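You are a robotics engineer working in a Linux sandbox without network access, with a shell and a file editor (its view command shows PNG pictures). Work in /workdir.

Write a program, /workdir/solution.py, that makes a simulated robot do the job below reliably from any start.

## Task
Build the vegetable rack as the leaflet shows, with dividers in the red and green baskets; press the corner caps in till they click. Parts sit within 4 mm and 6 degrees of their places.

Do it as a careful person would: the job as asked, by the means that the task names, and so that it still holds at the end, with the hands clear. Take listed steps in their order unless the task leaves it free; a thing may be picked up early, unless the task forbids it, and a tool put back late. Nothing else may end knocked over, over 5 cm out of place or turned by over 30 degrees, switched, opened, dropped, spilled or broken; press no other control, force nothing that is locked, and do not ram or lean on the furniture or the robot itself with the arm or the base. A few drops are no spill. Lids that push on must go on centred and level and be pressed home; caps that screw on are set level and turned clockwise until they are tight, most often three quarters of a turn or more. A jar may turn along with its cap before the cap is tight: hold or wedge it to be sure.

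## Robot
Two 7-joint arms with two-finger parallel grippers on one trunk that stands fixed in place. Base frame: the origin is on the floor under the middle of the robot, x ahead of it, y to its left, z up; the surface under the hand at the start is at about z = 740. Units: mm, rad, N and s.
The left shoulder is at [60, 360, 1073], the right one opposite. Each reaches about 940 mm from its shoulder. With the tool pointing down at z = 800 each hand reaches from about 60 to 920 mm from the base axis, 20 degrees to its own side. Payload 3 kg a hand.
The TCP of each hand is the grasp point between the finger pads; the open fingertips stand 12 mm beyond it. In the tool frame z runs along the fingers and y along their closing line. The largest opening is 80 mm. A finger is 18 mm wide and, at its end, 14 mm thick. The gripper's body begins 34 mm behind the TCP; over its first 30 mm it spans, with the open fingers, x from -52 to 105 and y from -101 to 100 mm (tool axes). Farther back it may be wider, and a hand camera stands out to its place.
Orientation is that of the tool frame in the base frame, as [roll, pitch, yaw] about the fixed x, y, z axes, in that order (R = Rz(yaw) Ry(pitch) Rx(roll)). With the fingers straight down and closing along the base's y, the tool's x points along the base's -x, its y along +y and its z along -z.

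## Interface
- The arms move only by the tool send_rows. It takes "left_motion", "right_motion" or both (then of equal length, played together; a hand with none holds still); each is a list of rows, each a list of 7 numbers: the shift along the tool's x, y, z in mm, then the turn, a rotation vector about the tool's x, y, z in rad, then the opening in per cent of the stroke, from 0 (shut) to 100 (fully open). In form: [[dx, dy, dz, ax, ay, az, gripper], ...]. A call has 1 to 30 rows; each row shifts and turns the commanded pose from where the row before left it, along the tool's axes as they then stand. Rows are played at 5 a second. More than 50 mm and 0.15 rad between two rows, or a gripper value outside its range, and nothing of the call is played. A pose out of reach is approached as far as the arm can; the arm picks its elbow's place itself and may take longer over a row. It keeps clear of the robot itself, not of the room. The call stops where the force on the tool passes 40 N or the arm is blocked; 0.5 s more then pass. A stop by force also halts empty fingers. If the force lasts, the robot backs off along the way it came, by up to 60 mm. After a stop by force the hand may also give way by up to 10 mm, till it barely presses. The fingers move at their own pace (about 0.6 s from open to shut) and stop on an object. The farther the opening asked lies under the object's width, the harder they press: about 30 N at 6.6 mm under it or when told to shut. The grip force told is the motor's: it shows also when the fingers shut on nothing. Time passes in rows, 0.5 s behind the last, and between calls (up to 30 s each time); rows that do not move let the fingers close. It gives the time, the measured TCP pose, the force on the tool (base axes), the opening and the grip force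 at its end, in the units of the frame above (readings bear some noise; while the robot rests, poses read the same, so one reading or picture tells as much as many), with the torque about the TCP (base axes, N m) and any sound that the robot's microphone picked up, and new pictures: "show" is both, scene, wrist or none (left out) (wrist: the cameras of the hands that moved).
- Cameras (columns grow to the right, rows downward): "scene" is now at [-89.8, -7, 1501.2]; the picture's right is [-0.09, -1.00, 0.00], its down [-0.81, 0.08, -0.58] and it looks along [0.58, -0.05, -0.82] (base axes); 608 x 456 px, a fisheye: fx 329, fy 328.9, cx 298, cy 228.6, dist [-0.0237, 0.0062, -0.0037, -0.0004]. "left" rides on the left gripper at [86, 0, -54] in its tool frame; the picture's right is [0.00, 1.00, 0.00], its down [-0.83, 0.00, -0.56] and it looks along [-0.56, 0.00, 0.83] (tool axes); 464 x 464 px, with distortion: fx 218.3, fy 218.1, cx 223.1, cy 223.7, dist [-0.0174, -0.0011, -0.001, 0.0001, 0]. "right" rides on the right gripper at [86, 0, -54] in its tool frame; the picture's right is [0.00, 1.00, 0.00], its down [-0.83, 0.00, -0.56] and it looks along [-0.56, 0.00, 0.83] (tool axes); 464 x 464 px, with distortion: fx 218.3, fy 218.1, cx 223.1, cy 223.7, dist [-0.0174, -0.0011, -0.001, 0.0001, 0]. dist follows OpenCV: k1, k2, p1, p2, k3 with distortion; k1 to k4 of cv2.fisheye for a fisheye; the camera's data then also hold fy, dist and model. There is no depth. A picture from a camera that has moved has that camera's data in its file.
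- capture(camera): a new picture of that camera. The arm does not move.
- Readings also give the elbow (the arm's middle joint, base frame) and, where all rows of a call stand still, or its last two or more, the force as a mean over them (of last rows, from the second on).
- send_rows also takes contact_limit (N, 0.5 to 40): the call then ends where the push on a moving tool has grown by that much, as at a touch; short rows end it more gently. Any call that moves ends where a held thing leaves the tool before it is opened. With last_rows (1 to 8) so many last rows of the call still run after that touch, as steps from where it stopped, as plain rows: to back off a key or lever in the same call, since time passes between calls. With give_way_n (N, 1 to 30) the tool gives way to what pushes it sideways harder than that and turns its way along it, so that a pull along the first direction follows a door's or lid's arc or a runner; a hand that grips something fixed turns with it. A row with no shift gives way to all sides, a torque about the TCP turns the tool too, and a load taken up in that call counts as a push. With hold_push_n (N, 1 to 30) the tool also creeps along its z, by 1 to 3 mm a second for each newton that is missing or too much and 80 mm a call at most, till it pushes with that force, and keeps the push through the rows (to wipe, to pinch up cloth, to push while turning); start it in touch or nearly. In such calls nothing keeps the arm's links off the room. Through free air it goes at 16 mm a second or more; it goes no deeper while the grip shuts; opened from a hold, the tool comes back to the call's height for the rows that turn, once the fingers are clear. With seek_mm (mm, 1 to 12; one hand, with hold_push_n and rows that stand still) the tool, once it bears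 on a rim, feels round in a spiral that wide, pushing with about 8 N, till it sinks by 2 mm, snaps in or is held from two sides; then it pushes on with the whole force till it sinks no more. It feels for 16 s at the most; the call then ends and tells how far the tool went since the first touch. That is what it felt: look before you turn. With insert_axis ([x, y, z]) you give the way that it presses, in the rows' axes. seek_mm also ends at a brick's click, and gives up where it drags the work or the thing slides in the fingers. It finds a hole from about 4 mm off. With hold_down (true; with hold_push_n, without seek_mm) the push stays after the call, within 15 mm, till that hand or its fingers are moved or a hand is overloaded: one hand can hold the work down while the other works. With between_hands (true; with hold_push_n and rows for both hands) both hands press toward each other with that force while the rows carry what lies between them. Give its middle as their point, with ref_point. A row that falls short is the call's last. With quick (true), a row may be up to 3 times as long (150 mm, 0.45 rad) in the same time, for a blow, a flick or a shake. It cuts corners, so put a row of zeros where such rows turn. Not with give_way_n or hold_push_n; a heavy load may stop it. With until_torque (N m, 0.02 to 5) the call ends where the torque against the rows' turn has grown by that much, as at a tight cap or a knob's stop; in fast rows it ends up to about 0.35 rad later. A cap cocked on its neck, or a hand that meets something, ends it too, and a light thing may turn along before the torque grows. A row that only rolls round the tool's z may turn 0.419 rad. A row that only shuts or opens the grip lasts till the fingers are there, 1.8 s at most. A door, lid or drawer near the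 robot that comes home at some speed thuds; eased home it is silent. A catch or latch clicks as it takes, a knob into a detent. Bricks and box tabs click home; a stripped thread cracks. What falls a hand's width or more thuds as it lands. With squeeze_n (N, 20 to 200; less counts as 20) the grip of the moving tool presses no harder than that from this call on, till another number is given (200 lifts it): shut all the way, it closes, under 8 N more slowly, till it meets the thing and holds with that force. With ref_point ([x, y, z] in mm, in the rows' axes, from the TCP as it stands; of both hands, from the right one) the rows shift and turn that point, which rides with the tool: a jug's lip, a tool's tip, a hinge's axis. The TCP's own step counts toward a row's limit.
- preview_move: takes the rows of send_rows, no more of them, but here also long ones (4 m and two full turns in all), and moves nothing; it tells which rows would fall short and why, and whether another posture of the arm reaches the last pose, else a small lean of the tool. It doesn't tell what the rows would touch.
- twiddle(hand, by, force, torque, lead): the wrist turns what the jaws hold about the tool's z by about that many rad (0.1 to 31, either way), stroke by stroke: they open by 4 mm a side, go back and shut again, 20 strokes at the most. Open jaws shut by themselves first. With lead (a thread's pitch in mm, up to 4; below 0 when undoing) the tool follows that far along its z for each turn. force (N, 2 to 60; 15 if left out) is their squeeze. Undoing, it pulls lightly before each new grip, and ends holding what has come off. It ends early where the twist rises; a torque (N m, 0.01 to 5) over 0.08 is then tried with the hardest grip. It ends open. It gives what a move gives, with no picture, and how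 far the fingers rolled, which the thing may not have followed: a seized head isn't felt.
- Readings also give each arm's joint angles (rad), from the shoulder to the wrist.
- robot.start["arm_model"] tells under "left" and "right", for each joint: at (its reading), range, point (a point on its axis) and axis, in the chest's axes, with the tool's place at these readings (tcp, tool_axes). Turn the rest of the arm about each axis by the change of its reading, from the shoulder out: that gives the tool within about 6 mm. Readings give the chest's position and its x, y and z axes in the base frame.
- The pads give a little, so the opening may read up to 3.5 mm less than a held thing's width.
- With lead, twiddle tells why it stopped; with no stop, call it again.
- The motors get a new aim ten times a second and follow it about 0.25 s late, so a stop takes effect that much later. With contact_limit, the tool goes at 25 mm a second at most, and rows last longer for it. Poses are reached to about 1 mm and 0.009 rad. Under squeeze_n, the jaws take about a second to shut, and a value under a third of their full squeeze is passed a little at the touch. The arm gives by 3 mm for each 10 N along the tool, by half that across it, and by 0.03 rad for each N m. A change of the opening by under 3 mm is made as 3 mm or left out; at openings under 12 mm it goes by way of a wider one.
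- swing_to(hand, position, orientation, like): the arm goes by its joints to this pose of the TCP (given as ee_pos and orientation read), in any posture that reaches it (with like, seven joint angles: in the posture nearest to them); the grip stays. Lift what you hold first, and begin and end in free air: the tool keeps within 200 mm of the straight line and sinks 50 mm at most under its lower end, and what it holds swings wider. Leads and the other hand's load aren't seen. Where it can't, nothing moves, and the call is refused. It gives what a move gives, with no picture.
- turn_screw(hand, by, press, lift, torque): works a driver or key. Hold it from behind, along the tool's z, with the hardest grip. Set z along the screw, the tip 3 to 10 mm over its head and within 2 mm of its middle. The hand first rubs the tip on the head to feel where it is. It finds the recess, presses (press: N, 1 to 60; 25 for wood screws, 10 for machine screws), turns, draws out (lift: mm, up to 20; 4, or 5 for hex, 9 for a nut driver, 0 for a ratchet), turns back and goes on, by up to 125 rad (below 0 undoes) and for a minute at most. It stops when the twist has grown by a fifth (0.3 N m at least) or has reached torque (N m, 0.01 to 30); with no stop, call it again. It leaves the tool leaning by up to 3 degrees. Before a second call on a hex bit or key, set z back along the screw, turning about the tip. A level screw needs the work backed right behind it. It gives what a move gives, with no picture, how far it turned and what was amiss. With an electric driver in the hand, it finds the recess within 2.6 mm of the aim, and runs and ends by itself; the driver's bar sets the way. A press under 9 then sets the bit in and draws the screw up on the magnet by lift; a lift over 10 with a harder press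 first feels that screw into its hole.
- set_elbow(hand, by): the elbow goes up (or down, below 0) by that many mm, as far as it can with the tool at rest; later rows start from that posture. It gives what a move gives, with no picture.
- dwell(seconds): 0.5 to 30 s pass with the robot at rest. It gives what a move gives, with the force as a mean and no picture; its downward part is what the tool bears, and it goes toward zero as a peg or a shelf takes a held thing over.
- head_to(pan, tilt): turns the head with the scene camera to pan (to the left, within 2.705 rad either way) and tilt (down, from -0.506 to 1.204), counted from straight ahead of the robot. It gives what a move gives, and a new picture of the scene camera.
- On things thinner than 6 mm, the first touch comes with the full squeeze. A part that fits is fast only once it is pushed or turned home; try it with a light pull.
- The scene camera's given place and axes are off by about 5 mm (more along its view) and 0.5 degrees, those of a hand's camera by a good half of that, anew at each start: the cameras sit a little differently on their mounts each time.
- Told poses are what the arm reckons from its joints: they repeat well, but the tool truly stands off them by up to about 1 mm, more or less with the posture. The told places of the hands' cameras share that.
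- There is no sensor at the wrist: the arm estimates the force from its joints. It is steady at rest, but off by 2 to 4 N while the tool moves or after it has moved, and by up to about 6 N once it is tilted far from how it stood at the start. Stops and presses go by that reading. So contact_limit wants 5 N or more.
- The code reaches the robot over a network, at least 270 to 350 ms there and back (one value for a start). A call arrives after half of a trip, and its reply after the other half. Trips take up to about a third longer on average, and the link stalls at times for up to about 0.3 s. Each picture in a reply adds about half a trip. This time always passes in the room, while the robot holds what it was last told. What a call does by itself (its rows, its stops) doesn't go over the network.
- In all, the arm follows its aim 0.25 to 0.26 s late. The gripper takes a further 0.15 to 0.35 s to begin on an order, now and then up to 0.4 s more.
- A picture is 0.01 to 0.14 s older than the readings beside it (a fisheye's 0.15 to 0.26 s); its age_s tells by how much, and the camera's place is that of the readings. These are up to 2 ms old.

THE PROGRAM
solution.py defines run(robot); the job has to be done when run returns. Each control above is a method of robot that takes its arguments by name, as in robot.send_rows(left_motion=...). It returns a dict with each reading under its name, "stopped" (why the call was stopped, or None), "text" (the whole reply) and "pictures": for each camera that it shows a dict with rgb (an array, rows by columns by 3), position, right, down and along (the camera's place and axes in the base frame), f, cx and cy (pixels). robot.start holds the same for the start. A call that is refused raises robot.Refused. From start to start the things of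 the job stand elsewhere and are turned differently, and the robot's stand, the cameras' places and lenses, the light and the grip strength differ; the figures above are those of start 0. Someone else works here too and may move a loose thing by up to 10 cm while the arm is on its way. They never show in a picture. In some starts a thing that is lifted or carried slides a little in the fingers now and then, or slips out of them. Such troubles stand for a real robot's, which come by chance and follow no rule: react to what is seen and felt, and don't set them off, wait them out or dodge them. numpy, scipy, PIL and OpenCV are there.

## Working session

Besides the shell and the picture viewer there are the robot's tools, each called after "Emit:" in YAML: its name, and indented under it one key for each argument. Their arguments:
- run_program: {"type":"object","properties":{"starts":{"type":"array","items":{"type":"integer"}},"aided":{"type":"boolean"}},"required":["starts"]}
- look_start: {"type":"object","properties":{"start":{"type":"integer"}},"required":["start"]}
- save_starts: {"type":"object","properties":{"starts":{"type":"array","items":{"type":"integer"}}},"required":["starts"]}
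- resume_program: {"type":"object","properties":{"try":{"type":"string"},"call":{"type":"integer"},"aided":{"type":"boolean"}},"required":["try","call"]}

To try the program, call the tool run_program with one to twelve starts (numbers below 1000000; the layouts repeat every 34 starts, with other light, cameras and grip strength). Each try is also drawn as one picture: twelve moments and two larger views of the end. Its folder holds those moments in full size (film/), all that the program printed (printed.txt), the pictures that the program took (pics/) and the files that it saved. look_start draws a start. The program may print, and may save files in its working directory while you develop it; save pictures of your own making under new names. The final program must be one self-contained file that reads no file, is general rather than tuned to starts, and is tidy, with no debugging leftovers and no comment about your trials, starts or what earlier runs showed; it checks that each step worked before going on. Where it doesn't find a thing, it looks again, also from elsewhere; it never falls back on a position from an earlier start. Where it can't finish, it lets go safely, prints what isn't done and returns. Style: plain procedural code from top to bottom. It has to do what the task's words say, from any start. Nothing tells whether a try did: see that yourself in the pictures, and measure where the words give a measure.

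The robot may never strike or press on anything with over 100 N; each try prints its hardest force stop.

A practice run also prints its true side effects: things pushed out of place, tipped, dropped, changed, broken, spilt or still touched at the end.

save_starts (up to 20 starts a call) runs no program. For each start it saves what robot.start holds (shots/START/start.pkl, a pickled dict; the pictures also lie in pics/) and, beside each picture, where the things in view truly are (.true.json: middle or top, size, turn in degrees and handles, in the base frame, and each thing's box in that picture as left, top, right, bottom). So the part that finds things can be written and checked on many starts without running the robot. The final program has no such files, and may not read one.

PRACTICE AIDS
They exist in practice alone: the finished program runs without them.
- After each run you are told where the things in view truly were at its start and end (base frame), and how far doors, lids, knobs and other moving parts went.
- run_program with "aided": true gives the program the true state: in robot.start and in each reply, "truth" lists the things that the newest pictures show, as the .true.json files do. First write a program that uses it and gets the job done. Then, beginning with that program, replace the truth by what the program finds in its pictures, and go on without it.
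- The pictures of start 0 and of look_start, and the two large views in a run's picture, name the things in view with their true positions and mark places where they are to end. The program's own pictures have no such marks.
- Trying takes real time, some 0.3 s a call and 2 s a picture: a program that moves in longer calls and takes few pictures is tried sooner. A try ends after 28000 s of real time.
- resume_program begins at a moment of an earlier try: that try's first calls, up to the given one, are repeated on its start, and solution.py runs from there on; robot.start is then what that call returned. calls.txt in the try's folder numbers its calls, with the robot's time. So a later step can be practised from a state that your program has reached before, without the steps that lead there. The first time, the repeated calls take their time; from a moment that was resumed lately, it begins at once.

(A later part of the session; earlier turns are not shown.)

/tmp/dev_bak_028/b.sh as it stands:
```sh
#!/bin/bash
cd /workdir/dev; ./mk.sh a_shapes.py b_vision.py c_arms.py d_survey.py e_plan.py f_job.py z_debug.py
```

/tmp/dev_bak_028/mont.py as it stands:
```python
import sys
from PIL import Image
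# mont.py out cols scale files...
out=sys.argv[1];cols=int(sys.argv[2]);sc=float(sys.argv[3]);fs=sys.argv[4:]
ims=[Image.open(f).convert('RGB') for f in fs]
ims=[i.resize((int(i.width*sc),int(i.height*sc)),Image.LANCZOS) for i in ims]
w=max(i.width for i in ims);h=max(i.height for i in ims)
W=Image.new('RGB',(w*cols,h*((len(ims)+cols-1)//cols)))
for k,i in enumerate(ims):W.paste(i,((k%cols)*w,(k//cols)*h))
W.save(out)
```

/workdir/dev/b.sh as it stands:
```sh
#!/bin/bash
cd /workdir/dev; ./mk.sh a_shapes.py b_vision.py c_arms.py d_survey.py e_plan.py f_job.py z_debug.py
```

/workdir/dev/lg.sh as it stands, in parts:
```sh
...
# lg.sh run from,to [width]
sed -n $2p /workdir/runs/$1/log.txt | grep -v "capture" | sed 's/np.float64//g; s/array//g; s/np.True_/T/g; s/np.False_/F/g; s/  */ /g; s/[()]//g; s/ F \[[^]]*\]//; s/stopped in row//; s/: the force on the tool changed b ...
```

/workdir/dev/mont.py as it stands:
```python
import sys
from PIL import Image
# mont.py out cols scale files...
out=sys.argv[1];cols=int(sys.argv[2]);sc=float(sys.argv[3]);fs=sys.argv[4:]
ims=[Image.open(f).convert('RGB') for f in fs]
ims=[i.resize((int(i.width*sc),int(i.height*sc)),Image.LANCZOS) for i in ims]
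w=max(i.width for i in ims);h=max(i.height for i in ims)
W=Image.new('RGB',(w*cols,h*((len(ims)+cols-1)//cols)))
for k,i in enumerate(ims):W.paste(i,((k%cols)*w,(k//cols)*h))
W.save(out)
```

Emit:
run_program:
  starts: [424,425,426,427,428,429,430,431,432,433,434,435]

```text
start 424: the program ran to its end; ended at 920 s after 351 calls; force stops 0; side effects: none; picture: runs/050_start424/film.png
truly, at the start (base frame, mm): yellow rack basket middle [520.0, 295.0, 777.0], turned -90.0 degrees; green rack basket middle [526.0, -306.0, 777.0], turned 88.0 degrees; rack post middle [385.0, 170.0, 800.0], turned -90.0 degrees; rack post middle [385.0, 235.0, 800.0], turned -90.0 degrees; rack post middle [315.0, 170.0, 800.0], turned -90.0 degrees; rack post middle [315.0, 235.0, 800.0], turned -90.0 degrees; rack post middle [385.0, -130.0, 800.0], turned -90.0 degrees; rack post middle [385.0, -195.0, 800.0], turned -90.0 degrees; rack post middle [315.0, -130.0, 800.0], turned -90.0 degrees; rack post middle [315.0, -195.0, 800.0], turned -90.0 degrees; basket divider middle [350.0, 95.0, 780.0], turned -90.0 degrees; basket divider middle [350.0, 45.0, 780.0], turned -90.0 degrees; basket divider middle [350.0, -5.0, 780.0], turned -90.0 degrees; basket divider middle [350.0, -55.0, 780.0], turned -90.0 degrees; corner cap middle [397.0, 354.0, 765.0], turned 135.0 degrees; corner cap middle [256.0, 321.0, 753.0], turned 21.0 degrees
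truly, at the end (base frame, mm): yellow rack basket middle [520.0, 21.0, 895.0], turned -90.0 degrees; green rack basket middle [521.0, 21.0, 1005.0], turned 90.0 degrees; rack post middle [578.0, 124.0, 840.0], turned -75.0 degrees; rack post middle [462.0, 123.0, 950.0], turned -105.0 degrees; rack post middle [578.0, 124.0, 950.0], turned -104.0 degrees; rack post middle [461.0, 123.0, 840.0], turned -75.0 degrees; rack post middle [462.0, -83.0, 840.0], turned -75.0 degrees; rack post middle [463.0, -82.0, 950.0], turned -88.0 degrees; rack post middle [579.0, -82.0, 950.0], turned -76.0 degrees; basket divider middle [520.0, 57.0, 1012.0], turned -89.0 degrees; basket divider middle [521.0, -16.0, 1012.0], turned -90.0 degrees; corner cap middle [578.0, 124.0, 1032.0], turned 150.0 degrees; corner cap middle [579.0, -82.0, 1032.0], turned -84.0 degrees; corner cap middle [463.0, -83.0, 1032.0], turned -108.0 degrees; corner cap middle [462.0, 123.0, 1032.0], turned -18.0 degrees; enamel tumbler middle [545.0, 735.0, 778.0], turned -90.0 degrees
The rack is built; 4 clicks were heard.

start 425: the program ran to its end; ended at 719 s after 288 calls; force stops 0; side effects: none; picture: runs/050_start425/film.png
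truly, at the start (base frame, mm): yellow rack basket middle [520.0, 245.0, 777.0], turned -90.0 degrees; green rack basket middle [540.0, -391.0, 777.0], turned 100.0 degrees; rack post middle [385.0, 120.0, 800.0], turned -90.0 degrees; rack post middle [385.0, 185.0, 800.0], turned -90.0 degrees; rack post middle [315.0, 120.0, 800.0], turned -90.0 degrees; rack post middle [315.0, 185.0, 800.0], turned -90.0 degrees; rack post middle [385.0, -180.0, 800.0], turned -90.0 degrees; rack post middle [385.0, -245.0, 800.0], turned -90.0 degrees; rack post middle [315.0, -180.0, 800.0], turned -90.0 degrees; rack post middle [315.0, -245.0, 800.0], turned -90.0 degrees; basket divider middle [350.0, 45.0, 780.0], turned -90.0 degrees; basket divider middle [350.0, -5.0, 780.0], turned -90.0 degrees; basket divider middle [350.0, -55.0, 780.0], turned -90.0 degrees; basket divider middle [350.0, -105.0, 780.0], turned -90.0 degrees; corner cap middle [398.0, 286.0, 765.0], turned -104.0 degrees; corner cap middle [253.0, 140.0, 753.0], turned 131.0 degrees
truly, at the end (base frame, mm): yellow rack basket middle [521.0, -30.0, 895.0], turned -90.0 degrees; green rack basket middle [522.0, -30.0, 1005.0], turned 90.0 degrees; rack post middle [463.0, 73.0, 840.0], turned -90.0 degrees; rack post middle [464.0, 73.0, 950.0], turned -90.0 degrees; rack post middle [580.0, 73.0, 950.0], turned -104.0 degrees; rack post middle [579.0, 73.0, 840.0], turned -76.0 degrees; rack post middle [463.0, -133.0, 840.0], turned -75.0 degrees; rack post middle [464.0, -133.0, 950.0], turned -60.0 degrees; basket divider middle [523.0, 6.0, 1012.0], turned -90.0 degrees; basket divider middle [520.0, -66.0, 792.0], turned -90.0 degrees; basket divider middle [523.0, -67.0, 1012.0], turned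 -90.0 degrees; corner cap middle [464.0, 73.0, 1032.0], turned -119.0 degrees; corner cap middle [580.0, 73.0, 1032.0], turned 130.0 degrees; corner cap middle [464.0, -133.0, 1032.0], turned -144.0 degrees; corner cap middle [580.0, -133.0, 1032.0], turned -54.0 degrees; chai holder middle [380.0, 790.0, 749.0], turned -90.0 degrees
The rack is built; 4 clicks were heard.

start 426: the program ran to its end; ended at 810 s after 317 calls; force stops 0; side effects: none; picture: runs/050_start426/film.png
truly, at the start (base frame, mm): yellow rack basket middle [566.0, 322.0, 777.0], turned -93.0 degrees; green rack basket middle [563.0, -372.0, 777.0], turned -135.0 degrees; rack post middle [385.0, 120.0, 800.0], turned -90.0 degrees; rack post middle [385.0, 185.0, 800.0], turned -90.0 degrees; rack post middle [315.0, 120.0, 800.0], turned -90.0 degrees; rack post middle [315.0, 185.0, 800.0], turned -90.0 degrees; rack post middle [385.0, -180.0, 800.0], turned -90.0 degrees; rack post middle [385.0, -245.0, 800.0], turned -90.0 degrees; rack post middle [315.0, -180.0, 800.0], turned -90.0 degrees; rack post middle [315.0, -245.0, 800.0], turned -90.0 degrees; basket divider middle [350.0, 45.0, 780.0], turned -90.0 degrees; basket divider middle [350.0, -5.0, 780.0], turned -90.0 degrees; basket divider middle [350.0, -55.0, 780.0], turned -90.0 degrees; basket divider middle [350.0, -105.0, 780.0], turned -90.0 degrees; corner cap middle [566.0, 152.0, 765.0], turned 118.0 degrees; corner cap middle [316.0, 295.0, 765.0], turned -96.0 degrees
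truly, at the end (base frame, mm): yellow rack basket middle [521.0, -30.0, 895.0], turned -90.0 degrees; green rack basket middle [522.0, -31.0, 1005.0], turned -90.0 degrees; rack post middle [463.0, -133.0, 840.0], turned -121.0 degrees; rack post middle [462.0, 73.0, 840.0], turned -104.0 degrees; rack post middle [463.0, 72.0, 950.0], turned -90.0 degrees; rack post middle [579.0, 73.0, 950.0], turned -104.0 degrees; rack post middle [578.0, 73.0, 840.0], turned -75.0 degrees; rack post middle [463.0, -134.0, 950.0], turned -76.0 degrees; basket divider middle [521.0, 5.0, 1012.0], turned -90.0 degrees; basket divider middle [520.0, -66.0, 792.0], turned -90.0 degrees; basket divider middle [522.0, -66.0, 1012.0], turned -90.0 degrees; corner cap middle [464.0, 72.0, 1032.0], turned 12.0 degrees; corner cap middle [580.0, 72.0, 1032.0], turned -80.0 degrees; corner cap middle [580.0, -134.0, 1032.0], turned 143.0 degrees; corner cap middle [464.0, -134.0, 1032.0], turned -20.0 degrees; chai holder middle [380.0, 790.0, 749.0], turned -90.0 degrees
Trying again, as the cap wasn't seen where it had been.
The rack is built; 4 clicks were heard.

start 427: the program ran to its end; ended at 715 s after 278 calls; force stops 0; side effects: none; picture: runs/050_start427/film.png
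truly, at the start (base frame, mm): yellow rack basket middle [570.0, 245.0, 777.0], turned -90.0 degrees; green rack basket middle [562.0, -284.0, 777.0], turned 83.0 degrees; rack post middle [435.0, 120.0, 800.0], turned -90.0 degrees; rack post middle [435.0, 185.0, 800.0], turned -90.0 degrees; rack post middle [365.0, 120.0, 800.0], turned -90.0 degrees; rack post middle [365.0, 185.0, 800.0], turned -90.0 degrees; rack post middle [435.0, -180.0, 800.0], turned -90.0 degrees; rack post middle [435.0, -245.0, 800.0], turned -90.0 degrees; rack post middle [365.0, -180.0, 800.0], turned -90.0 degrees; rack post middle [365.0, -245.0, 800.0], turned -90.0 degrees; basket divider middle [400.0, 45.0, 780.0], turned -90.0 degrees; basket divider middle [400.0, -5.0, 780.0], turned -90.0 degrees; basket divider middle [400.0, -55.0, 780.0], turned -90.0 degrees; basket divider middle [400.0, -105.0, 780.0], turned -90.0 degrees; corner cap middle [353.0, 282.0, 765.0], turned 141.0 degrees; corner cap middle [465.0, 322.0, 765.0], turned 122.0 degrees
truly, at the end (base frame, mm): yellow rack basket middle [572.0, -31.0, 895.0], turned -90.0 degrees; green rack basket middle [572.0, -31.0, 1005.0], turned 90.0 degrees; rack post middle [513.0, 72.0, 840.0], turned -89.0 degrees; rack post middle [629.0, 73.0, 840.0], turned -90.0 degrees; rack post middle [630.0, 72.0, 950.0], turned -75.0 degrees; rack post middle [514.0, 72.0, 950.0], turned -90.0 degrees; rack post middle [514.0, -134.0, 840.0], turned -90.0 degrees; rack post middle [514.0, -134.0, 950.0], turned -105.0 degrees; basket divider middle [573.0, 5.0, 1012.0], turned -90.0 degrees; basket divider middle [571.0, 6.0, 792.0], turned -89.0 degrees; basket divider middle [571.0, -67.0, 792.0], turned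 -90.0 degrees; basket divider middle [572.0, -68.0, 1012.0], turned -90.0 degrees; corner cap middle [630.0, 72.0, 1032.0], turned 142.0 degrees; corner cap middle [514.0, 72.0, 1032.0], turned 32.0 degrees; corner cap middle [515.0, -134.0, 1032.0], turned -93.0 degrees; corner cap middle [631.0, -134.0, 1032.0], turned -168.0 degrees
The rack is built; 4 clicks were heard.

start 428: the program ran to its end; ended at 926 s after 357 calls; force stops 0; side effects: none; picture: runs/050_start428/film.png
truly, at the start (base frame, mm): yellow rack basket middle [554.0, 350.0, 777.0], turned 98.0 degrees; green rack basket middle [611.0, -319.0, 777.0], turned 48.0 degrees; rack post middle [435.0, 170.0, 800.0], turned -90.0 degrees; rack post middle [435.0, 235.0, 800.0], turned -90.0 degrees; rack post middle [365.0, 170.0, 800.0], turned -90.0 degrees; rack post middle [365.0, 235.0, 800.0], turned -90.0 degrees; rack post middle [435.0, -130.0, 800.0], turned -90.0 degrees; rack post middle [435.0, -195.0, 800.0], turned -90.0 degrees; rack post middle [365.0, -130.0, 800.0], turned -90.0 degrees; rack post middle [365.0, -195.0, 800.0], turned -90.0 degrees; basket divider middle [400.0, 95.0, 780.0], turned -90.0 degrees; basket divider middle [400.0, 45.0, 780.0], turned -90.0 degrees; basket divider middle [400.0, -5.0, 780.0], turned -90.0 degrees; basket divider middle [400.0, -55.0, 780.0], turned -90.0 degrees; corner cap middle [334.0, 285.0, 765.0], turned 159.0 degrees; corner cap middle [305.0, 338.0, 751.0], turned -54.0 degrees
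truly, at the end (base frame, mm): yellow rack basket middle [571.0, 20.0, 895.0], turned 90.0 degrees; green rack basket middle [571.0, 20.0, 1005.0], turned 90.0 degrees; rack post middle [512.0, 123.0, 840.0], turned -89.0 degrees; rack post middle [513.0, 123.0, 950.0], turned -89.0 degrees; rack post middle [629.0, 123.0, 950.0], turned -75.0 degrees; rack post middle [628.0, 123.0, 840.0], turned -59.0 degrees; rack post middle [513.0, -83.0, 840.0], turned -75.0 degrees; rack post middle [513.0, -83.0, 950.0], turned -90.0 degrees; basket divider middle [570.0, 57.0, 1012.0], turned -90.0 degrees; basket divider middle [571.0, -16.0, 792.0], turned -90.0 degrees; basket divider middle [572.0, -15.0, 1012.0], turned -90.0 degrees; corner cap middle [629.0, 123.0, 1032.0], turned 115.0 degrees; corner cap middle [513.0, 123.0, 1032.0], turned 146.0 degrees; corner cap middle [513.0, -83.0, 1032.0], turned 80.0 degrees; corner cap middle [629.0, -83.0, 1032.0], turned -44.0 degrees; chai holder middle [430.0, 840.0, 749.0], turned -90.0 degrees
The rack is built; 4 clicks were heard.

start 429: the program ran to its end; ended at 750 s after 296 calls; force stops 0; side effects: none; picture: runs/050_start429/film.png
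truly, at the start (base frame, mm): yellow rack basket middle [638.0, 276.0, 777.0], turned 81.0 degrees; green rack basket middle [642.0, -444.0, 777.0], turned 4.0 degrees; rack post middle [485.0, 70.0, 800.0], turned -90.0 degrees; rack post middle [485.0, 135.0, 800.0], turned -90.0 degrees; rack post middle [415.0, 70.0, 800.0], turned -90.0 degrees; rack post middle [415.0, 135.0, 800.0], turned -90.0 degrees; rack post middle [485.0, -230.0, 800.0], turned -90.0 degrees; rack post middle [485.0, -295.0, 800.0], turned -90.0 degrees; rack post middle [415.0, -230.0, 800.0], turned -90.0 degrees; rack post middle [415.0, -295.0, 800.0], turned -90.0 degrees; basket divider middle [450.0, -5.0, 780.0], turned -90.0 degrees; basket divider middle [450.0, -55.0, 780.0], turned -90.0 degrees; basket divider middle [450.0, -105.0, 780.0], turned -90.0 degrees; basket divider middle [450.0, -155.0, 780.0], turned -90.0 degrees; corner cap middle [453.0, 251.0, 765.0], turned 14.0 degrees; corner cap middle [357.0, 194.0, 753.0], turned 116.0 degrees
truly, at the end (base frame, mm): yellow rack basket middle [620.0, -81.0, 895.0], turned 90.0 degrees; green rack basket middle [621.0, -81.0, 1005.0], turned 91.0 degrees; rack post middle [561.0, 22.0, 840.0], turned -90.0 degrees; rack post middle [561.0, 21.0, 950.0], turned -105.0 degrees; rack post middle [677.0, 22.0, 950.0], turned -105.0 degrees; rack post middle [678.0, 22.0, 840.0], turned -75.0 degrees; rack post middle [563.0, -184.0, 840.0], turned -75.0 degrees; rack post middle [563.0, -185.0, 950.0], turned -75.0 degrees; basket divider middle [620.0, -45.0, 1012.0], turned -90.0 degrees; basket divider middle [620.0, -117.0, 792.0], turned -90.0 degrees; basket divider middle [620.0, -117.0, 1012.0], turned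 -90.0 degrees; corner cap middle [562.0, 21.0, 1032.0], turned -61.0 degrees; corner cap middle [680.0, -184.0, 1032.0], turned 72.0 degrees; corner cap middle [564.0, -185.0, 1032.0], turned 28.0 degrees; corner cap middle [677.0, 22.0, 1032.0], turned -36.0 degrees; chai holder middle [480.0, 740.0, 749.0], turned -90.0 degrees
The rack is built; 4 clicks were heard.

start 430: the program ran to its end; ended at 694 s after 279 calls; force stops 0; side effects: none; picture: runs/050_start430/film.png
truly, at the start (base frame, mm): yellow rack basket middle [508.0, 291.0, 777.0], turned -6.0 degrees; green rack basket middle [544.0, -428.0, 777.0], turned 67.0 degrees; rack post middle [385.0, 70.0, 800.0], turned -90.0 degrees; rack post middle [385.0, 135.0, 800.0], turned -90.0 degrees; rack post middle [315.0, 70.0, 800.0], turned -90.0 degrees; rack post middle [315.0, 135.0, 800.0], turned -90.0 degrees; rack post middle [385.0, -230.0, 800.0], turned -90.0 degrees; rack post middle [385.0, -295.0, 800.0], turned -90.0 degrees; rack post middle [315.0, -230.0, 800.0], turned -90.0 degrees; rack post middle [315.0, -295.0, 800.0], turned -90.0 degrees; basket divider middle [350.0, -5.0, 780.0], turned -90.0 degrees; basket divider middle [350.0, -55.0, 780.0], turned -90.0 degrees; basket divider middle [350.0, -105.0, 780.0], turned -90.0 degrees; basket divider middle [350.0, -155.0, 780.0], turned -90.0 degrees; corner cap middle [353.0, 175.0, 765.0], turned -4.0 degrees; corner cap middle [255.0, -112.0, 753.0], turned 158.0 degrees
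truly, at the end (base frame, mm): yellow rack basket middle [521.0, -80.0, 895.0], turned -90.0 degrees; green rack basket middle [522.0, -80.0, 1005.0], turned 90.0 degrees; rack post middle [463.0, 24.0, 840.0], turned -105.0 degrees; rack post middle [464.0, 23.0, 950.0], turned -75.0 degrees; rack post middle [462.0, -182.0, 840.0], turned -91.0 degrees; rack post middle [462.0, -183.0, 950.0], turned -76.0 degrees; rack post middle [578.0, -184.0, 950.0], turned -60.0 degrees; basket divider middle [522.0, -44.0, 1012.0], turned -90.0 degrees; basket divider middle [521.0, -43.0, 792.0], turned -90.0 degrees; basket divider middle [519.0, -115.0, 792.0], turned -91.0 degrees; basket divider middle [521.0, -116.0, 1012.0], turned -90.0 degrees; corner cap middle [464.0, 23.0, 1032.0], turned -35.0 degrees; corner cap middle [463.0, -183.0, 1032.0], turned 128.0 degrees; corner cap middle [580.0, 22.0, 1032.0], turned -120.0 degrees; corner cap middle [579.0, -184.0, 1032.0], turned -161.0 degrees; chai holder middle [380.0, 740.0, 749.0], turned -90.0 degrees
The rack is built; 4 clicks were heard.

start 431: the program ran to its end; ended at 750 s after 300 calls; force stops 0; side effects: none; picture: runs/050_start431/film.png
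truly, at the start (base frame, mm): yellow rack basket middle [570.0, 245.0, 777.0], turned -90.0 degrees; green rack basket middle [632.0, -257.0, 777.0], turned 174.0 degrees; rack post middle [435.0, 120.0, 800.0], turned -90.0 degrees; rack post middle [435.0, 185.0, 800.0], turned -90.0 degrees; rack post middle [365.0, 120.0, 800.0], turned -90.0 degrees; rack post middle [365.0, 185.0, 800.0], turned -90.0 degrees; rack post middle [435.0, -180.0, 800.0], turned -90.0 degrees; rack post middle [435.0, -245.0, 800.0], turned -90.0 degrees; rack post middle [365.0, -180.0, 800.0], turned -90.0 degrees; rack post middle [365.0, -245.0, 800.0], turned -90.0 degrees; basket divider middle [400.0, 45.0, 780.0], turned -90.0 degrees; basket divider middle [400.0, -5.0, 780.0], turned -90.0 degrees; basket divider middle [400.0, -55.0, 780.0], turned -90.0 degrees; basket divider middle [400.0, -105.0, 780.0], turned -90.0 degrees; corner cap middle [469.0, 310.0, 765.0], turned 44.0 degrees; corner cap middle [350.0, 296.0, 765.0], turned -147.0 degrees
truly, at the end (base frame, mm): yellow rack basket middle [570.0, -30.0, 895.0], turned -90.0 degrees; green rack basket middle [571.0, -30.0, 1005.0], turned -90.0 degrees; rack post middle [512.0, 74.0, 840.0], turned -90.0 degrees; rack post middle [628.0, 73.0, 840.0], turned -90.0 degrees; rack post middle [629.0, 73.0, 950.0], turned -76.0 degrees; rack post middle [513.0, 73.0, 950.0], turned -91.0 degrees; rack post middle [512.0, -132.0, 840.0], turned -90.0 degrees; rack post middle [511.0, -133.0, 950.0], turned -106.0 degrees; basket divider middle [570.0, 6.0, 1012.0], turned -90.0 degrees; basket divider middle [570.0, 7.0, 792.0], turned -90.0 degrees; basket divider middle [569.0, -66.0, 792.0], turned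 -90.0 degrees; basket divider middle [571.0, -66.0, 1012.0], turned -90.0 degrees; corner cap middle [513.0, 74.0, 1032.0], turned -32.0 degrees; corner cap middle [629.0, 73.0, 1032.0], turned -148.0 degrees; corner cap middle [628.0, -133.0, 1032.0], turned 174.0 degrees; corner cap middle [512.0, -132.0, 1032.0], turned -114.0 degrees
Trying again, as the cap wasn't seen where it had been.
The rack is built; 4 clicks were heard.

start 432: the program ran to its end; ended at 792 s after 312 calls; force stops 0; side effects: none; picture: runs/050_start432/film.png
truly, at the start (base frame, mm): yellow rack basket middle [620.0, 345.0, 777.0], turned -90.0 degrees; green rack basket middle [688.0, -265.0, 777.0], turned 179.0 degrees; rack post middle [485.0, 220.0, 800.0], turned -90.0 degrees; rack post middle [485.0, 285.0, 800.0], turned -90.0 degrees; rack post middle [415.0, 220.0, 800.0], turned -90.0 degrees; rack post middle [415.0, 285.0, 800.0], turned -90.0 degrees; rack post middle [485.0, -80.0, 800.0], turned -90.0 degrees; rack post middle [485.0, -145.0, 800.0], turned -90.0 degrees; rack post middle [415.0, -80.0, 800.0], turned -90.0 degrees; rack post middle [415.0, -145.0, 800.0], turned -90.0 degrees; basket divider middle [450.0, 145.0, 780.0], turned -90.0 degrees; basket divider middle [450.0, 95.0, 780.0], turned -90.0 degrees; basket divider middle [450.0, 45.0, 780.0], turned -90.0 degrees; basket divider middle [450.0, -5.0, 780.0], turned -90.0 degrees; corner cap middle [452.0, 394.0, 765.0], turned -90.0 degrees; corner cap middle [390.0, 380.0, 765.0], turned 2.0 degrees
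truly, at the end (base frame, mm): yellow rack basket middle [620.0, 70.0, 895.0], turned -90.0 degrees; green rack basket middle [621.0, 70.0, 1005.0], turned -90.0 degrees; rack post middle [562.0, 173.0, 840.0], turned -91.0 degrees; rack post middle [678.0, 173.0, 840.0], turned -30.0 degrees; rack post middle [563.0, 173.0, 950.0], turned -91.0 degrees; rack post middle [679.0, 173.0, 950.0], turned -105.0 degrees; rack post middle [562.0, -33.0, 840.0], turned -75.0 degrees; rack post middle [562.0, -33.0, 950.0], turned -76.0 degrees; basket divider middle [621.0, 106.0, 1012.0], turned -90.0 degrees; basket divider middle [621.0, 106.0, 792.0], turned -90.0 degrees; basket divider middle [621.0, 35.0, 1012.0], turned -90.0 degrees; corner cap middle [563.0, 173.0, 1032.0], turned -60.0 degrees; corner cap middle [679.0, 173.0, 1032.0], turned -13.0 degrees; corner cap middle [563.0, -33.0, 1032.0], turned 17.0 degrees; corner cap middle [679.0, -33.0, 1032.0], turned -135.0 degrees
Trying again, as the post wasn't seen where it had been.
The rack is built; 4 clicks were heard.

start 433: the program ran to its end; ended at 1060 s after 395 calls; force stops 0; side effects: none; picture: runs/050_start433/film.png
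truly, at the start (base frame, mm): yellow rack basket middle [570.0, 245.0, 777.0], turned -90.0 degrees; green rack basket middle [577.0, -336.0, 777.0], turned 101.0 degrees; rack post middle [435.0, 120.0, 800.0], turned -90.0 degrees; rack post middle [435.0, 185.0, 800.0], turned -90.0 degrees; rack post middle [365.0, 120.0, 800.0], turned -90.0 degrees; rack post middle [365.0, 185.0, 800.0], turned -90.0 degrees; rack post middle [435.0, -180.0, 800.0], turned -90.0 degrees; rack post middle [435.0, -245.0, 800.0], turned -90.0 degrees; rack post middle [365.0, -180.0, 800.0], turned -90.0 degrees; rack post middle [365.0, -245.0, 800.0], turned -90.0 degrees; basket divider middle [400.0, 45.0, 780.0], turned -90.0 degrees; basket divider middle [400.0, -5.0, 780.0], turned -90.0 degrees; basket divider middle [400.0, -55.0, 780.0], turned -90.0 degrees; basket divider middle [400.0, -105.0, 780.0], turned -90.0 degrees; corner cap middle [367.0, 348.0, 765.0], turned -170.0 degrees; corner cap middle [304.0, 207.0, 751.0], turned -92.0 degrees
truly, at the end (base frame, mm): yellow rack basket middle [571.0, -30.0, 895.0], turned -90.0 degrees; green rack basket middle [572.0, -30.0, 1005.0], turned 90.0 degrees; rack post middle [512.0, 73.0, 840.0], turned -90.0 degrees; rack post middle [628.0, 73.0, 840.0], turned -90.0 degrees; rack post middle [629.0, 73.0, 950.0], turned -75.0 degrees; rack post middle [513.0, 73.0, 950.0], turned -89.0 degrees; rack post middle [513.0, -133.0, 840.0], turned -90.0 degrees; rack post middle [513.0, -133.0, 950.0], turned -104.0 degrees; basket divider middle [571.0, 7.0, 1012.0], turned -90.0 degrees; basket divider middle [569.0, -66.0, 792.0], turned -90.0 degrees; basket divider middle [572.0, -65.0, 1012.0], turned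 -90.0 degrees; corner cap middle [630.0, 73.0, 1032.0], turned 146.0 degrees; corner cap middle [514.0, 73.0, 1032.0], turned 147.0 degrees; corner cap middle [514.0, -133.0, 1032.0], turned -53.0 degrees; corner cap middle [630.0, -133.0, 1032.0], turned -124.0 degrees; chai holder middle [430.0, 790.0, 749.0], turned -90.0 degrees
Trying again, as the left arm stopped: stopped in row 8 (left hand): the held thing left the tool; the commanded pose is now the measured one.
Trying again, as the cap wasn't seen where it had been.
The rack is built; 4 clicks were heard.

start 434: the program ran to its end; ended at 1216 s after 442 calls; force stops 0; side effects: none; picture: runs/050_start434/film.png
truly, at the start (base frame, mm): yellow rack basket middle [514.0, 208.0, 777.0], turned -100.0 degrees; green rack basket middle [556.0, -357.0, 777.0], turned 146.0 degrees; rack post middle [385.0, 70.0, 800.0], turned -90.0 degrees; rack post middle [385.0, 135.0, 800.0], turned -90.0 degrees; rack post middle [315.0, 70.0, 800.0], turned -90.0 degrees; rack post middle [315.0, 135.0, 800.0], turned -90.0 degrees; rack post middle [385.0, -230.0, 800.0], turned -90.0 degrees; rack post middle [385.0, -295.0, 800.0], turned -90.0 degrees; rack post middle [315.0, -230.0, 800.0], turned -90.0 degrees; rack post middle [315.0, -295.0, 800.0], turned -90.0 degrees; basket divider middle [350.0, -5.0, 780.0], turned -90.0 degrees; basket divider middle [350.0, -55.0, 780.0], turned -90.0 degrees; basket divider middle [350.0, -105.0, 780.0], turned -90.0 degrees; basket divider middle [350.0, -155.0, 780.0], turned -90.0 degrees; corner cap middle [250.0, 185.0, 753.0], turned 58.0 degrees; corner cap middle [281.0, 29.0, 765.0], turned -88.0 degrees
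truly, at the end (base frame, mm): yellow rack basket middle [521.0, -77.0, 895.0], turned 91.0 degrees; green rack basket middle [522.0, -77.0, 1005.0], turned -89.0 degrees; rack post middle [462.0, 25.0, 840.0], turned -92.0 degrees; rack post middle [578.0, 26.0, 840.0], turned -92.0 degrees; rack post middle [462.0, 25.0, 950.0], turned -77.0 degrees; rack post middle [463.0, -181.0, 840.0], turned -76.0 degrees; rack post middle [464.0, -181.0, 950.0], turned -75.0 degrees; rack post middle [580.0, -180.0, 950.0], turned -75.0 degrees; rack post middle [578.0, 26.0, 950.0], turned -45.0 degrees; basket divider middle [520.0, -42.0, 792.0], turned -90.0 degrees; basket divider middle [522.0, -114.0, 792.0], turned -90.0 degrees; basket divider middle [521.0, -41.0, 1012.0], turned -89.0 degrees; basket divider middle [521.0, -112.0, 1012.0], turned -90.0 degrees; corner cap middle [579.0, 27.0, 1032.0], turned 89.0 degrees; corner cap middle [463.0, 26.0, 1032.0], turned -109.0 degrees; corner cap middle [581.0, -179.0, 1032.0], turned -90.0 degrees
Trying again, as the yellow basket won't go in.
The rack is built; 4 clicks were heard.

start 435: the program ran to its end; ended at 738 s after 279 calls; force stops 0; side effects: none; picture: runs/050_start435/film.png
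truly, at the start (base frame, mm): yellow rack basket middle [727.0, 338.0, 777.0], turned -107.0 degrees; green rack basket middle [739.0, -234.0, 777.0], turned -99.0 degrees; rack post middle [585.0, 170.0, 800.0], turned -90.0 degrees; rack post middle [585.0, 235.0, 800.0], turned -90.0 degrees; rack post middle [515.0, 170.0, 800.0], turned -90.0 degrees; rack post middle [515.0, 235.0, 800.0], turned -90.0 degrees; rack post middle [585.0, -130.0, 800.0], turned -90.0 degrees; rack post middle [585.0, -195.0, 800.0], turned -90.0 degrees; rack post middle [515.0, -130.0, 800.0], turned -90.0 degrees; rack post middle [515.0, -195.0, 800.0], turned -90.0 degrees; basket divider middle [550.0, 95.0, 780.0], turned -90.0 degrees; basket divider middle [550.0, 45.0, 780.0], turned -90.0 degrees; basket divider middle [550.0, -5.0, 780.0], turned -90.0 degrees; basket divider middle [550.0, -55.0, 780.0], turned -90.0 degrees; corner cap middle [538.0, 304.0, 765.0], turned -124.0 degrees; corner cap middle [530.0, 128.0, 765.0], turned -103.0 degrees
truly, at the end (base frame, mm): yellow rack basket middle [721.0, 20.0, 895.0], turned -90.0 degrees; green rack basket middle [722.0, 19.0, 1005.0], turned -90.0 degrees; rack post middle [662.0, 123.0, 840.0], turned -90.0 degrees; rack post middle [779.0, 123.0, 840.0], turned -105.0 degrees; rack post middle [663.0, 123.0, 950.0], turned -90.0 degrees; rack post middle [779.0, 123.0, 950.0], turned -90.0 degrees; rack post middle [663.0, -83.0, 840.0], turned -90.0 degrees; rack post middle [663.0, -83.0, 950.0], turned -90.0 degrees; basket divider middle [722.0, 55.0, 1012.0], turned -90.0 degrees; basket divider middle [721.0, 56.0, 792.0], turned -90.0 degrees; basket divider middle [721.0, -17.0, 792.0], turned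 -90.0 degrees; basket divider middle [721.0, -17.0, 1012.0], turned -90.0 degrees; corner cap middle [779.0, 122.0, 1032.0], turned -139.0 degrees; corner cap middle [663.0, 122.0, 1032.0], turned -133.0 degrees; corner cap middle [780.0, -84.0, 1032.0], turned -153.0 degrees; corner cap middle [664.0, -84.0, 1032.0], turned 90.0 degrees
The rack is built; 4 clicks were heard.
```

View /workdir/runs/050_start434/film.png

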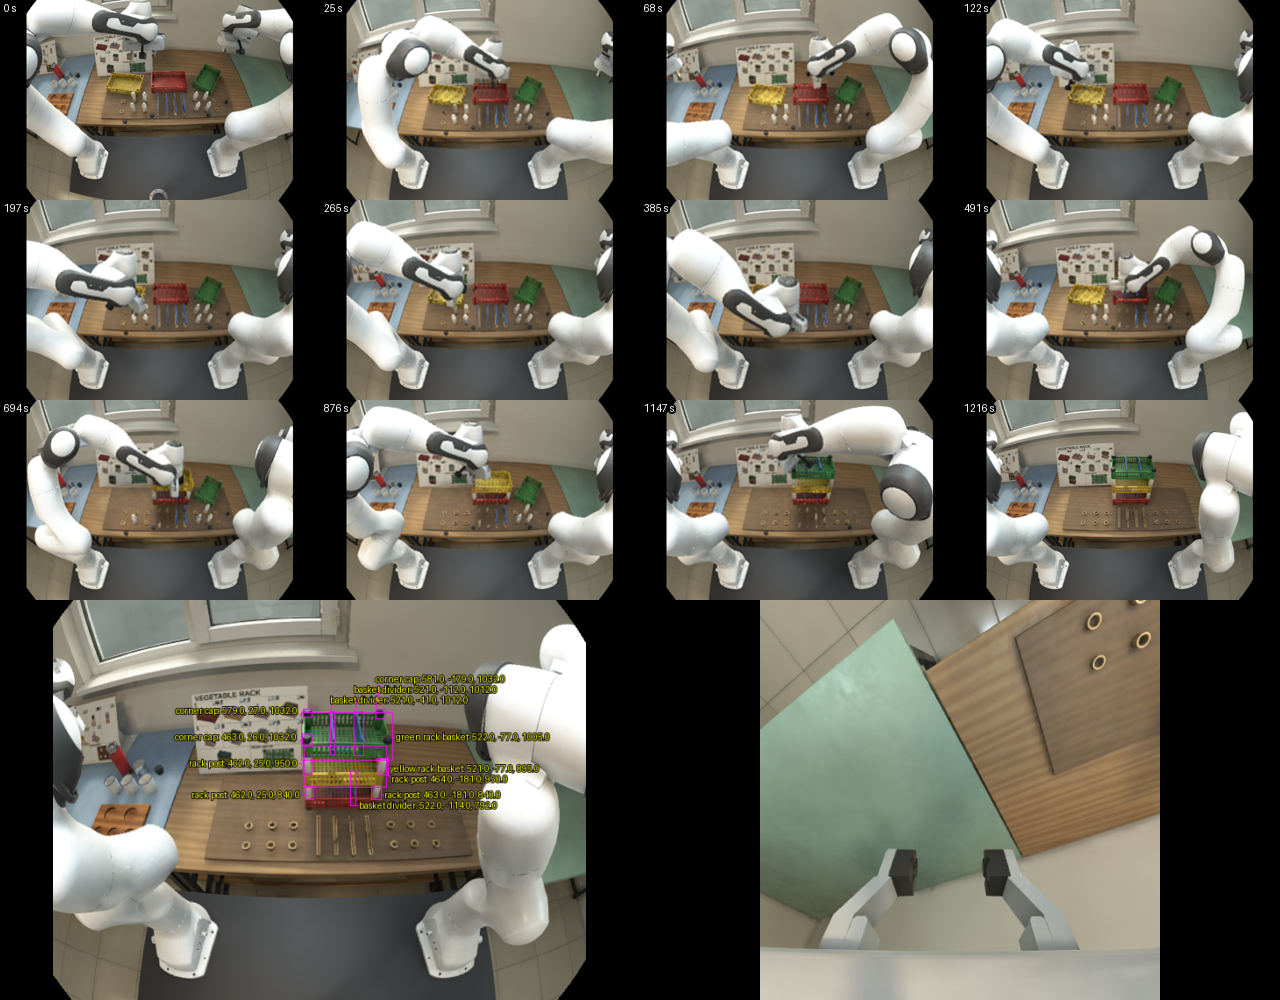

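```bash
cd /workdir/runs/050_start434; ls film; ls pics | grep png | sed 's/.png//; s/_left/l/; s/_right/r/' | tr '\n' ' '; echo; cat printed.txt
```

```text
00_0s.png
01_25s.png
02_68s.png
03_122s.png
04_197s.png
05_265s.png
06_385s.png
07_491s.png
08_694s.png
09_876s.png
10_1147s.png
11_1216s.png
000l 000r 000_scene 004_scene 007l 010l 013l 016l 018l 021l 025r 028r 031r 034r 036r 039r 043l 046l 048l 052r 055r 057r 060r 062r 064r 068l 070l 073l 075l 078l 080l 083l 085l 087l 091r 093r 095r 099l 101l 103l 106l 108l 110l 114r 116r 118r 121r 123r 125r 129l 131l 133l 136l 138l 140l 142l 145l 147l 149l 152l 154l 156l 158l 161l 163l 165l 167l 174r 178r 185r 189r 193r 200r 204r 209r 214r 218r 223r 228r 234l 238l 243l 248l 252l 254l 259l 264l 268l 270l 274l 280l 285l 287l 294l 301r 303r 305r 310l 312l 314l 318l 322l 328l 332l 336l 342l 348r 352r 354r 359r 364r 368r 373r 377r 381r 386r 391r 395r 400r 404r 409r 415r 419r 423r 429r 434r 438r 444r 448r 452r 454r 461r 465r 469r 475r 479r 483r 490r 
Trying again, as the yellow basket won't go in.
The rack is built; 4 clicks were heard.
```

```bash
cd /workdir/runs/050_start434/pics; python3 /workdir/dev/mont.py /tmp/m.png 4 0.8 016_left.png 018_left.png 043_left.png 048_left.png 274_left.png 280_left.png 285_left.png 287_left.png 294_left.png 301_right.png 312_left.png 318_left.png 322_left.png 328_left.png 483_right.png 490_right.png; cd ..; awk '$1>=236 && $1<=300 {printf "%s:%s:%s ", $1,$2,substr($4,1,4)}' calls.txt
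```

```text
236:673.1:capt 237:674.8:send 238:676.7:send 239:694.2:send 240:695.3:send 241:695.7:capt 242:697.5:send 243:699.6:send 244:716.9:send 245:717.9:send 246:718.2:capt 247:722.9:send 248:723.2:capt 249:725.0:send 250:727.0:send 251:744.4:send 252:745.5:send 253:749.2:send 254:749.5:capt 255:751.5:send 256:754.4:send 257:755.8:send 258:757.2:send 259:762.3:send 260:768.7:send 261:769.0:capt 262:771.7:send 263:772.0:capt 264:774.9:send 265:775.3:capt 266:781.5:send 267:787.2:swin 268:791.3:send 269:791.6:capt 270:794.5:send 271:794.8:capt 272:797.8:send 273:798.1:capt 274:807.4:prev 275:807.8:prev 276:809.6:send 277:810.0:capt 278:815.5:send 279:816.9:send 280:823.2:send 281:823.5:capt 282:828.6:send 283:831.5:send 284:833.0:send 285:834.2:send 286:834.6:capt 287:859.8:prev 288:860.2:prev 289:864.6:send 290:864.9:capt 291:868.2:send 292:870.2:send 293:873.8:send 294:874.2:capt 295:876.5:send 296:879.4:send 297:880.8:send 298:882.1:send 299:882.5:capt 300:890.9:send 
```

View /tmp/m.png

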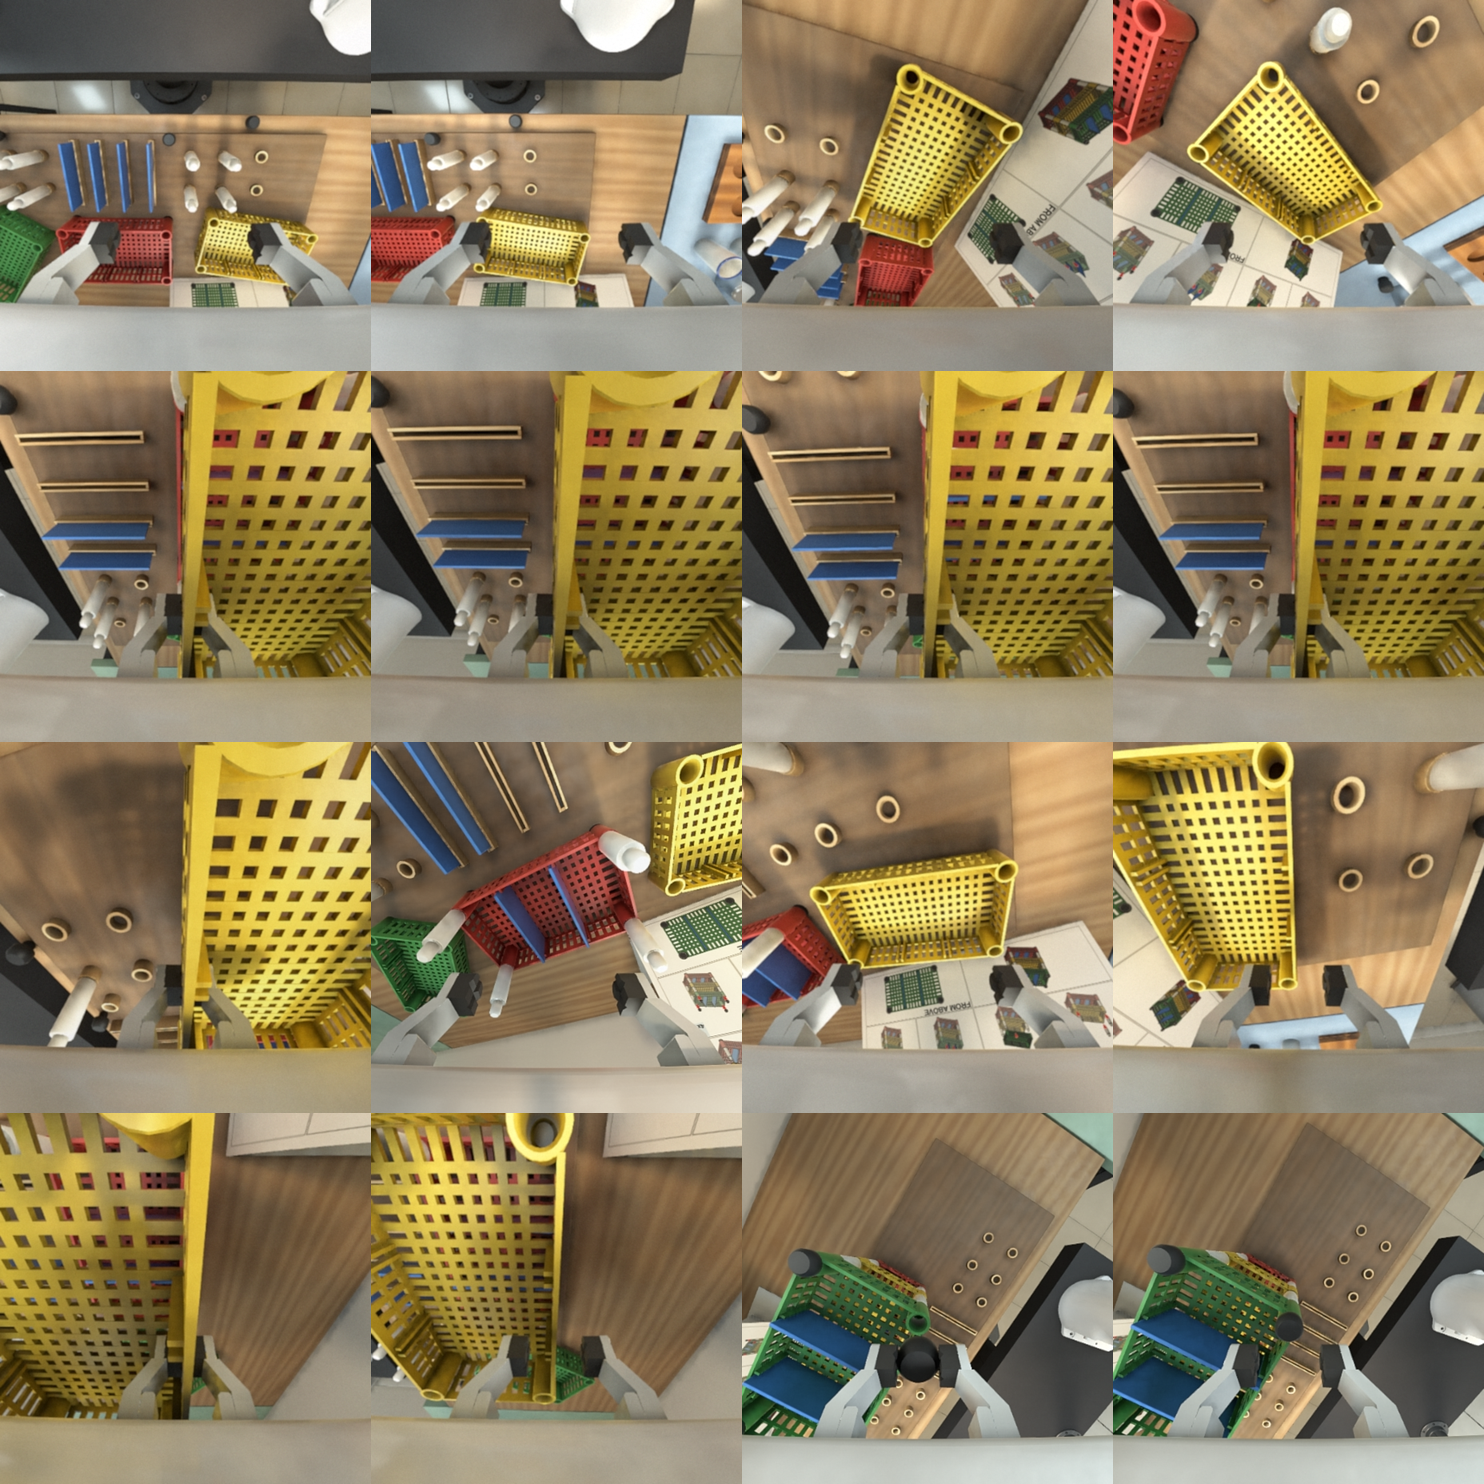

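```bash
cd /workdir/dev; ./b.sh
```

```text
built
```

Emit:
run_program:
  starts: [434]
  aided: true

```text
start 434: the program ran to its end; ended at 680 s after 275 calls; force stops 0; side effects: none; picture: runs/051_start434/film.png
truly, at the start (base frame, mm): yellow rack basket middle [514.0, 208.0, 777.0], turned -100.0 degrees; green rack basket middle [556.0, -357.0, 777.0], turned 146.0 degrees; rack post middle [385.0, 70.0, 800.0], turned -90.0 degrees; rack post middle [385.0, 135.0, 800.0], turned -90.0 degrees; rack post middle [315.0, 70.0, 800.0], turned -90.0 degrees; rack post middle [315.0, 135.0, 800.0], turned -90.0 degrees; rack post middle [385.0, -230.0, 800.0], turned -90.0 degrees; rack post middle [385.0, -295.0, 800.0], turned -90.0 degrees; rack post middle [315.0, -230.0, 800.0], turned -90.0 degrees; rack post middle [315.0, -295.0, 800.0], turned -90.0 degrees; basket divider middle [350.0, -5.0, 780.0], turned -90.0 degrees; basket divider middle [350.0, -55.0, 780.0], turned -90.0 degrees; basket divider middle [350.0, -105.0, 780.0], turned -90.0 degrees; basket divider middle [350.0, -155.0, 780.0], turned -90.0 degrees; corner cap middle [250.0, 185.0, 753.0], turned 58.0 degrees; corner cap middle [281.0, 29.0, 765.0], turned -88.0 degrees
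truly, at the end (base frame, mm): yellow rack basket middle [520.0, -79.0, 895.0], turned -90.0 degrees; green rack basket middle [521.0, -79.0, 1005.0], turned -90.0 degrees; rack post middle [462.0, 24.0, 840.0], turned -105.0 degrees; rack post middle [578.0, 24.0, 840.0], turned -90.0 degrees; rack post middle [462.0, 24.0, 950.0], turned -75.0 degrees; rack post middle [579.0, 24.0, 950.0], turned -90.0 degrees; rack post middle [463.0, -182.0, 840.0], turned -89.0 degrees; rack post middle [463.0, -182.0, 950.0], turned -75.0 degrees; rack post middle [579.0, -182.0, 950.0], turned -59.0 degrees; basket divider middle [520.0, -42.0, 1012.0], turned -90.0 degrees; basket divider middle [521.0, -43.0, 792.0], turned -90.0 degrees; basket divider middle [520.0, -116.0, 792.0], turned -90.0 degrees; basket divider middle [521.0, -115.0, 1012.0], turned -90.0 degrees; corner cap middle [579.0, 24.0, 1032.0], turned 88.0 degrees; corner cap middle [463.0, 24.0, 1032.0], turned -117.0 degrees; corner cap middle [463.0, -182.0, 1032.0], turned -1.0 degrees
The rack is built; 4 clicks were heard.
```

```bash
cd /workdir/runs/051_start434; grep "^FIND\|^CAL\|^NOTE\|^HITCH" log.txt | sed 's/np.float64//g; s/array//g; s/np.True_/T/g; s/np.False_/F/g; s/  */ /g; s/[()]//g' | cut -c1-210 | head -70; grep -A8 "^PLAN yellow" log.txt | cut -c1-200; grep "^\(HELD\|DOWN\|PRE\|HOME\) yellow" log.txt | cut -c1-200
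```

```text
CAL left 0.86 [518.76 -75.36 803.89]
CAL left 0.91 [519.38 -75.99 804.03]
CAL left 0.92 [523.73 -79.18 803.75]
CAL right 0.9 [521.31 -81.41 809.05]
CAL right 0.93 [521.39 -81.54 808.74]
CAL right 0.94 [521.43 -78.27 808.8 ]
FIND yellow 0.72 [513.67 207.74 802.37] 1.0 True
FIND yellow 0.6 [515.16 208.62 799.3 ] 1.0 False
FIND green 0.71 [ 556.3 -357.19 801.3 ] 1.0 True
FIND green 0.5 [ 576.32 -370.82 801.36] 1.0 True
FIND divider 0.96 [ 349.47 -105.09 780.01] 1.0 True
FIND divider 0.95 [ 349.67 -155.19 780.01] 1.0 True
FIND divider 0.93 [349.33 -5.22 779.93] 1.0 True
FIND divider 0.93 [349.6 -55.37 779.97] 1.0 True
FIND divider 0.45 [354.65 -78.31 779.95] 1.0 True
FIND post 0.87 [ 314.76 -230.52 800.15] 1.0 True
FIND post 0.85 [ 384.86 -230.18 799.96] 1.0 True
FIND post 0.85 [ 315.03 -295.48 799.95] 1.0 True
FIND post 0.84 [ 384.65 -295.3 799.95] 1.0 True
FIND post 0.82 [314.14 69.72 800.05] 1.0 True
FIND post 0.82 [384.98 134.48 800.13] 1.0 True
FIND post 0.81 [314.34 134.54 799.96] 1.0 True
FIND post 0.79 [384.83 69.74 800.04] 1.0 True
FIND post 0.19 [639.79 72.15 763.1 ] 0.0 True
FIND cap 0.83 [280.35 28.82 763.75] 1.0 True
FIND cap 0.79 [ 274.05 -303.66 764.09] 1.0 True
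FIND cap 0.78 [ 365.56 -451.52 763.77] 1.0 True
FIND cap 0.68 [249.78 185.8 752.06] 1.0 True
FIND cap 0.26 [ 226.89 -262.76 751.98] 1.0 True
PLAN yellow left 3.9 [513.67 207.74 802.37] [519.6  -79.27 920.  ] [-1.4  -0.   -0.   -0.73  0.    0.  ] [  0.   66.2 -24. ]
113 l 11  t 311.1 [448.4, 219.3, 879.3] [3.138, 0.002, 1.394] F [-0.9, -1.7, -0.1] w 32.2 q [ 0.15 -0.02  0.2   2.69  0.01  0.47 -1.41]
114 capture left taken
PRE yellow 0.85 [-0.21  0.13 -0.03] | err [-0.53 -0.17  0.34] tilt 0/0
115 l 21 9 t 317.0 [447.8, 219.9, 778.0] [3.14, 0.0, 1.388] F [-0.4, -0.6, -0.6] w 32.2 q [ 0.2   0.31  0.1   2.65 -0.18  0.18 -1.27]
116 l 1  t 318.5 [448.1, 219.9, 778.0] [-3.141, 0.0, 1.388] F [-0.2, -0.4, -0.6] w 2.8 q [ 0.2   0.31  0.1   2.65 -0.18  0.18 -1.27]
117 l 16  t 322.6 [453.3, -79.5, 959.5] [-3.137, -0.004, 1.567] F [0.1, -0.1, -2.6] w 2.8 q [ 0.42  0.28  0.44  2.03 -0.15  0.87 -0.63]
118 capture left taken
HELD yellow 0.95 [-0.59 -0.75 -0.27] [ 0. -0.  0.] | err [-0.28 -0.43  0.46] tilt 0/0
PRE yellow 0.85 [-0.21  0.13 -0.03] | err [-0.53 -0.17  0.34] tilt 0/0
HELD yellow 0.95 [-0.59 -0.75 -0.27] [ 0. -0.  0.] | err [-0.28 -0.43  0.46] tilt 0/0
DOWN yellow False True 0.5
HOME yellow 0.91 [-0.17 -0.23 -0.06] [-0. -0. -0.] | err [-0.15 -0.43 -0.06] tilt 0/0
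```

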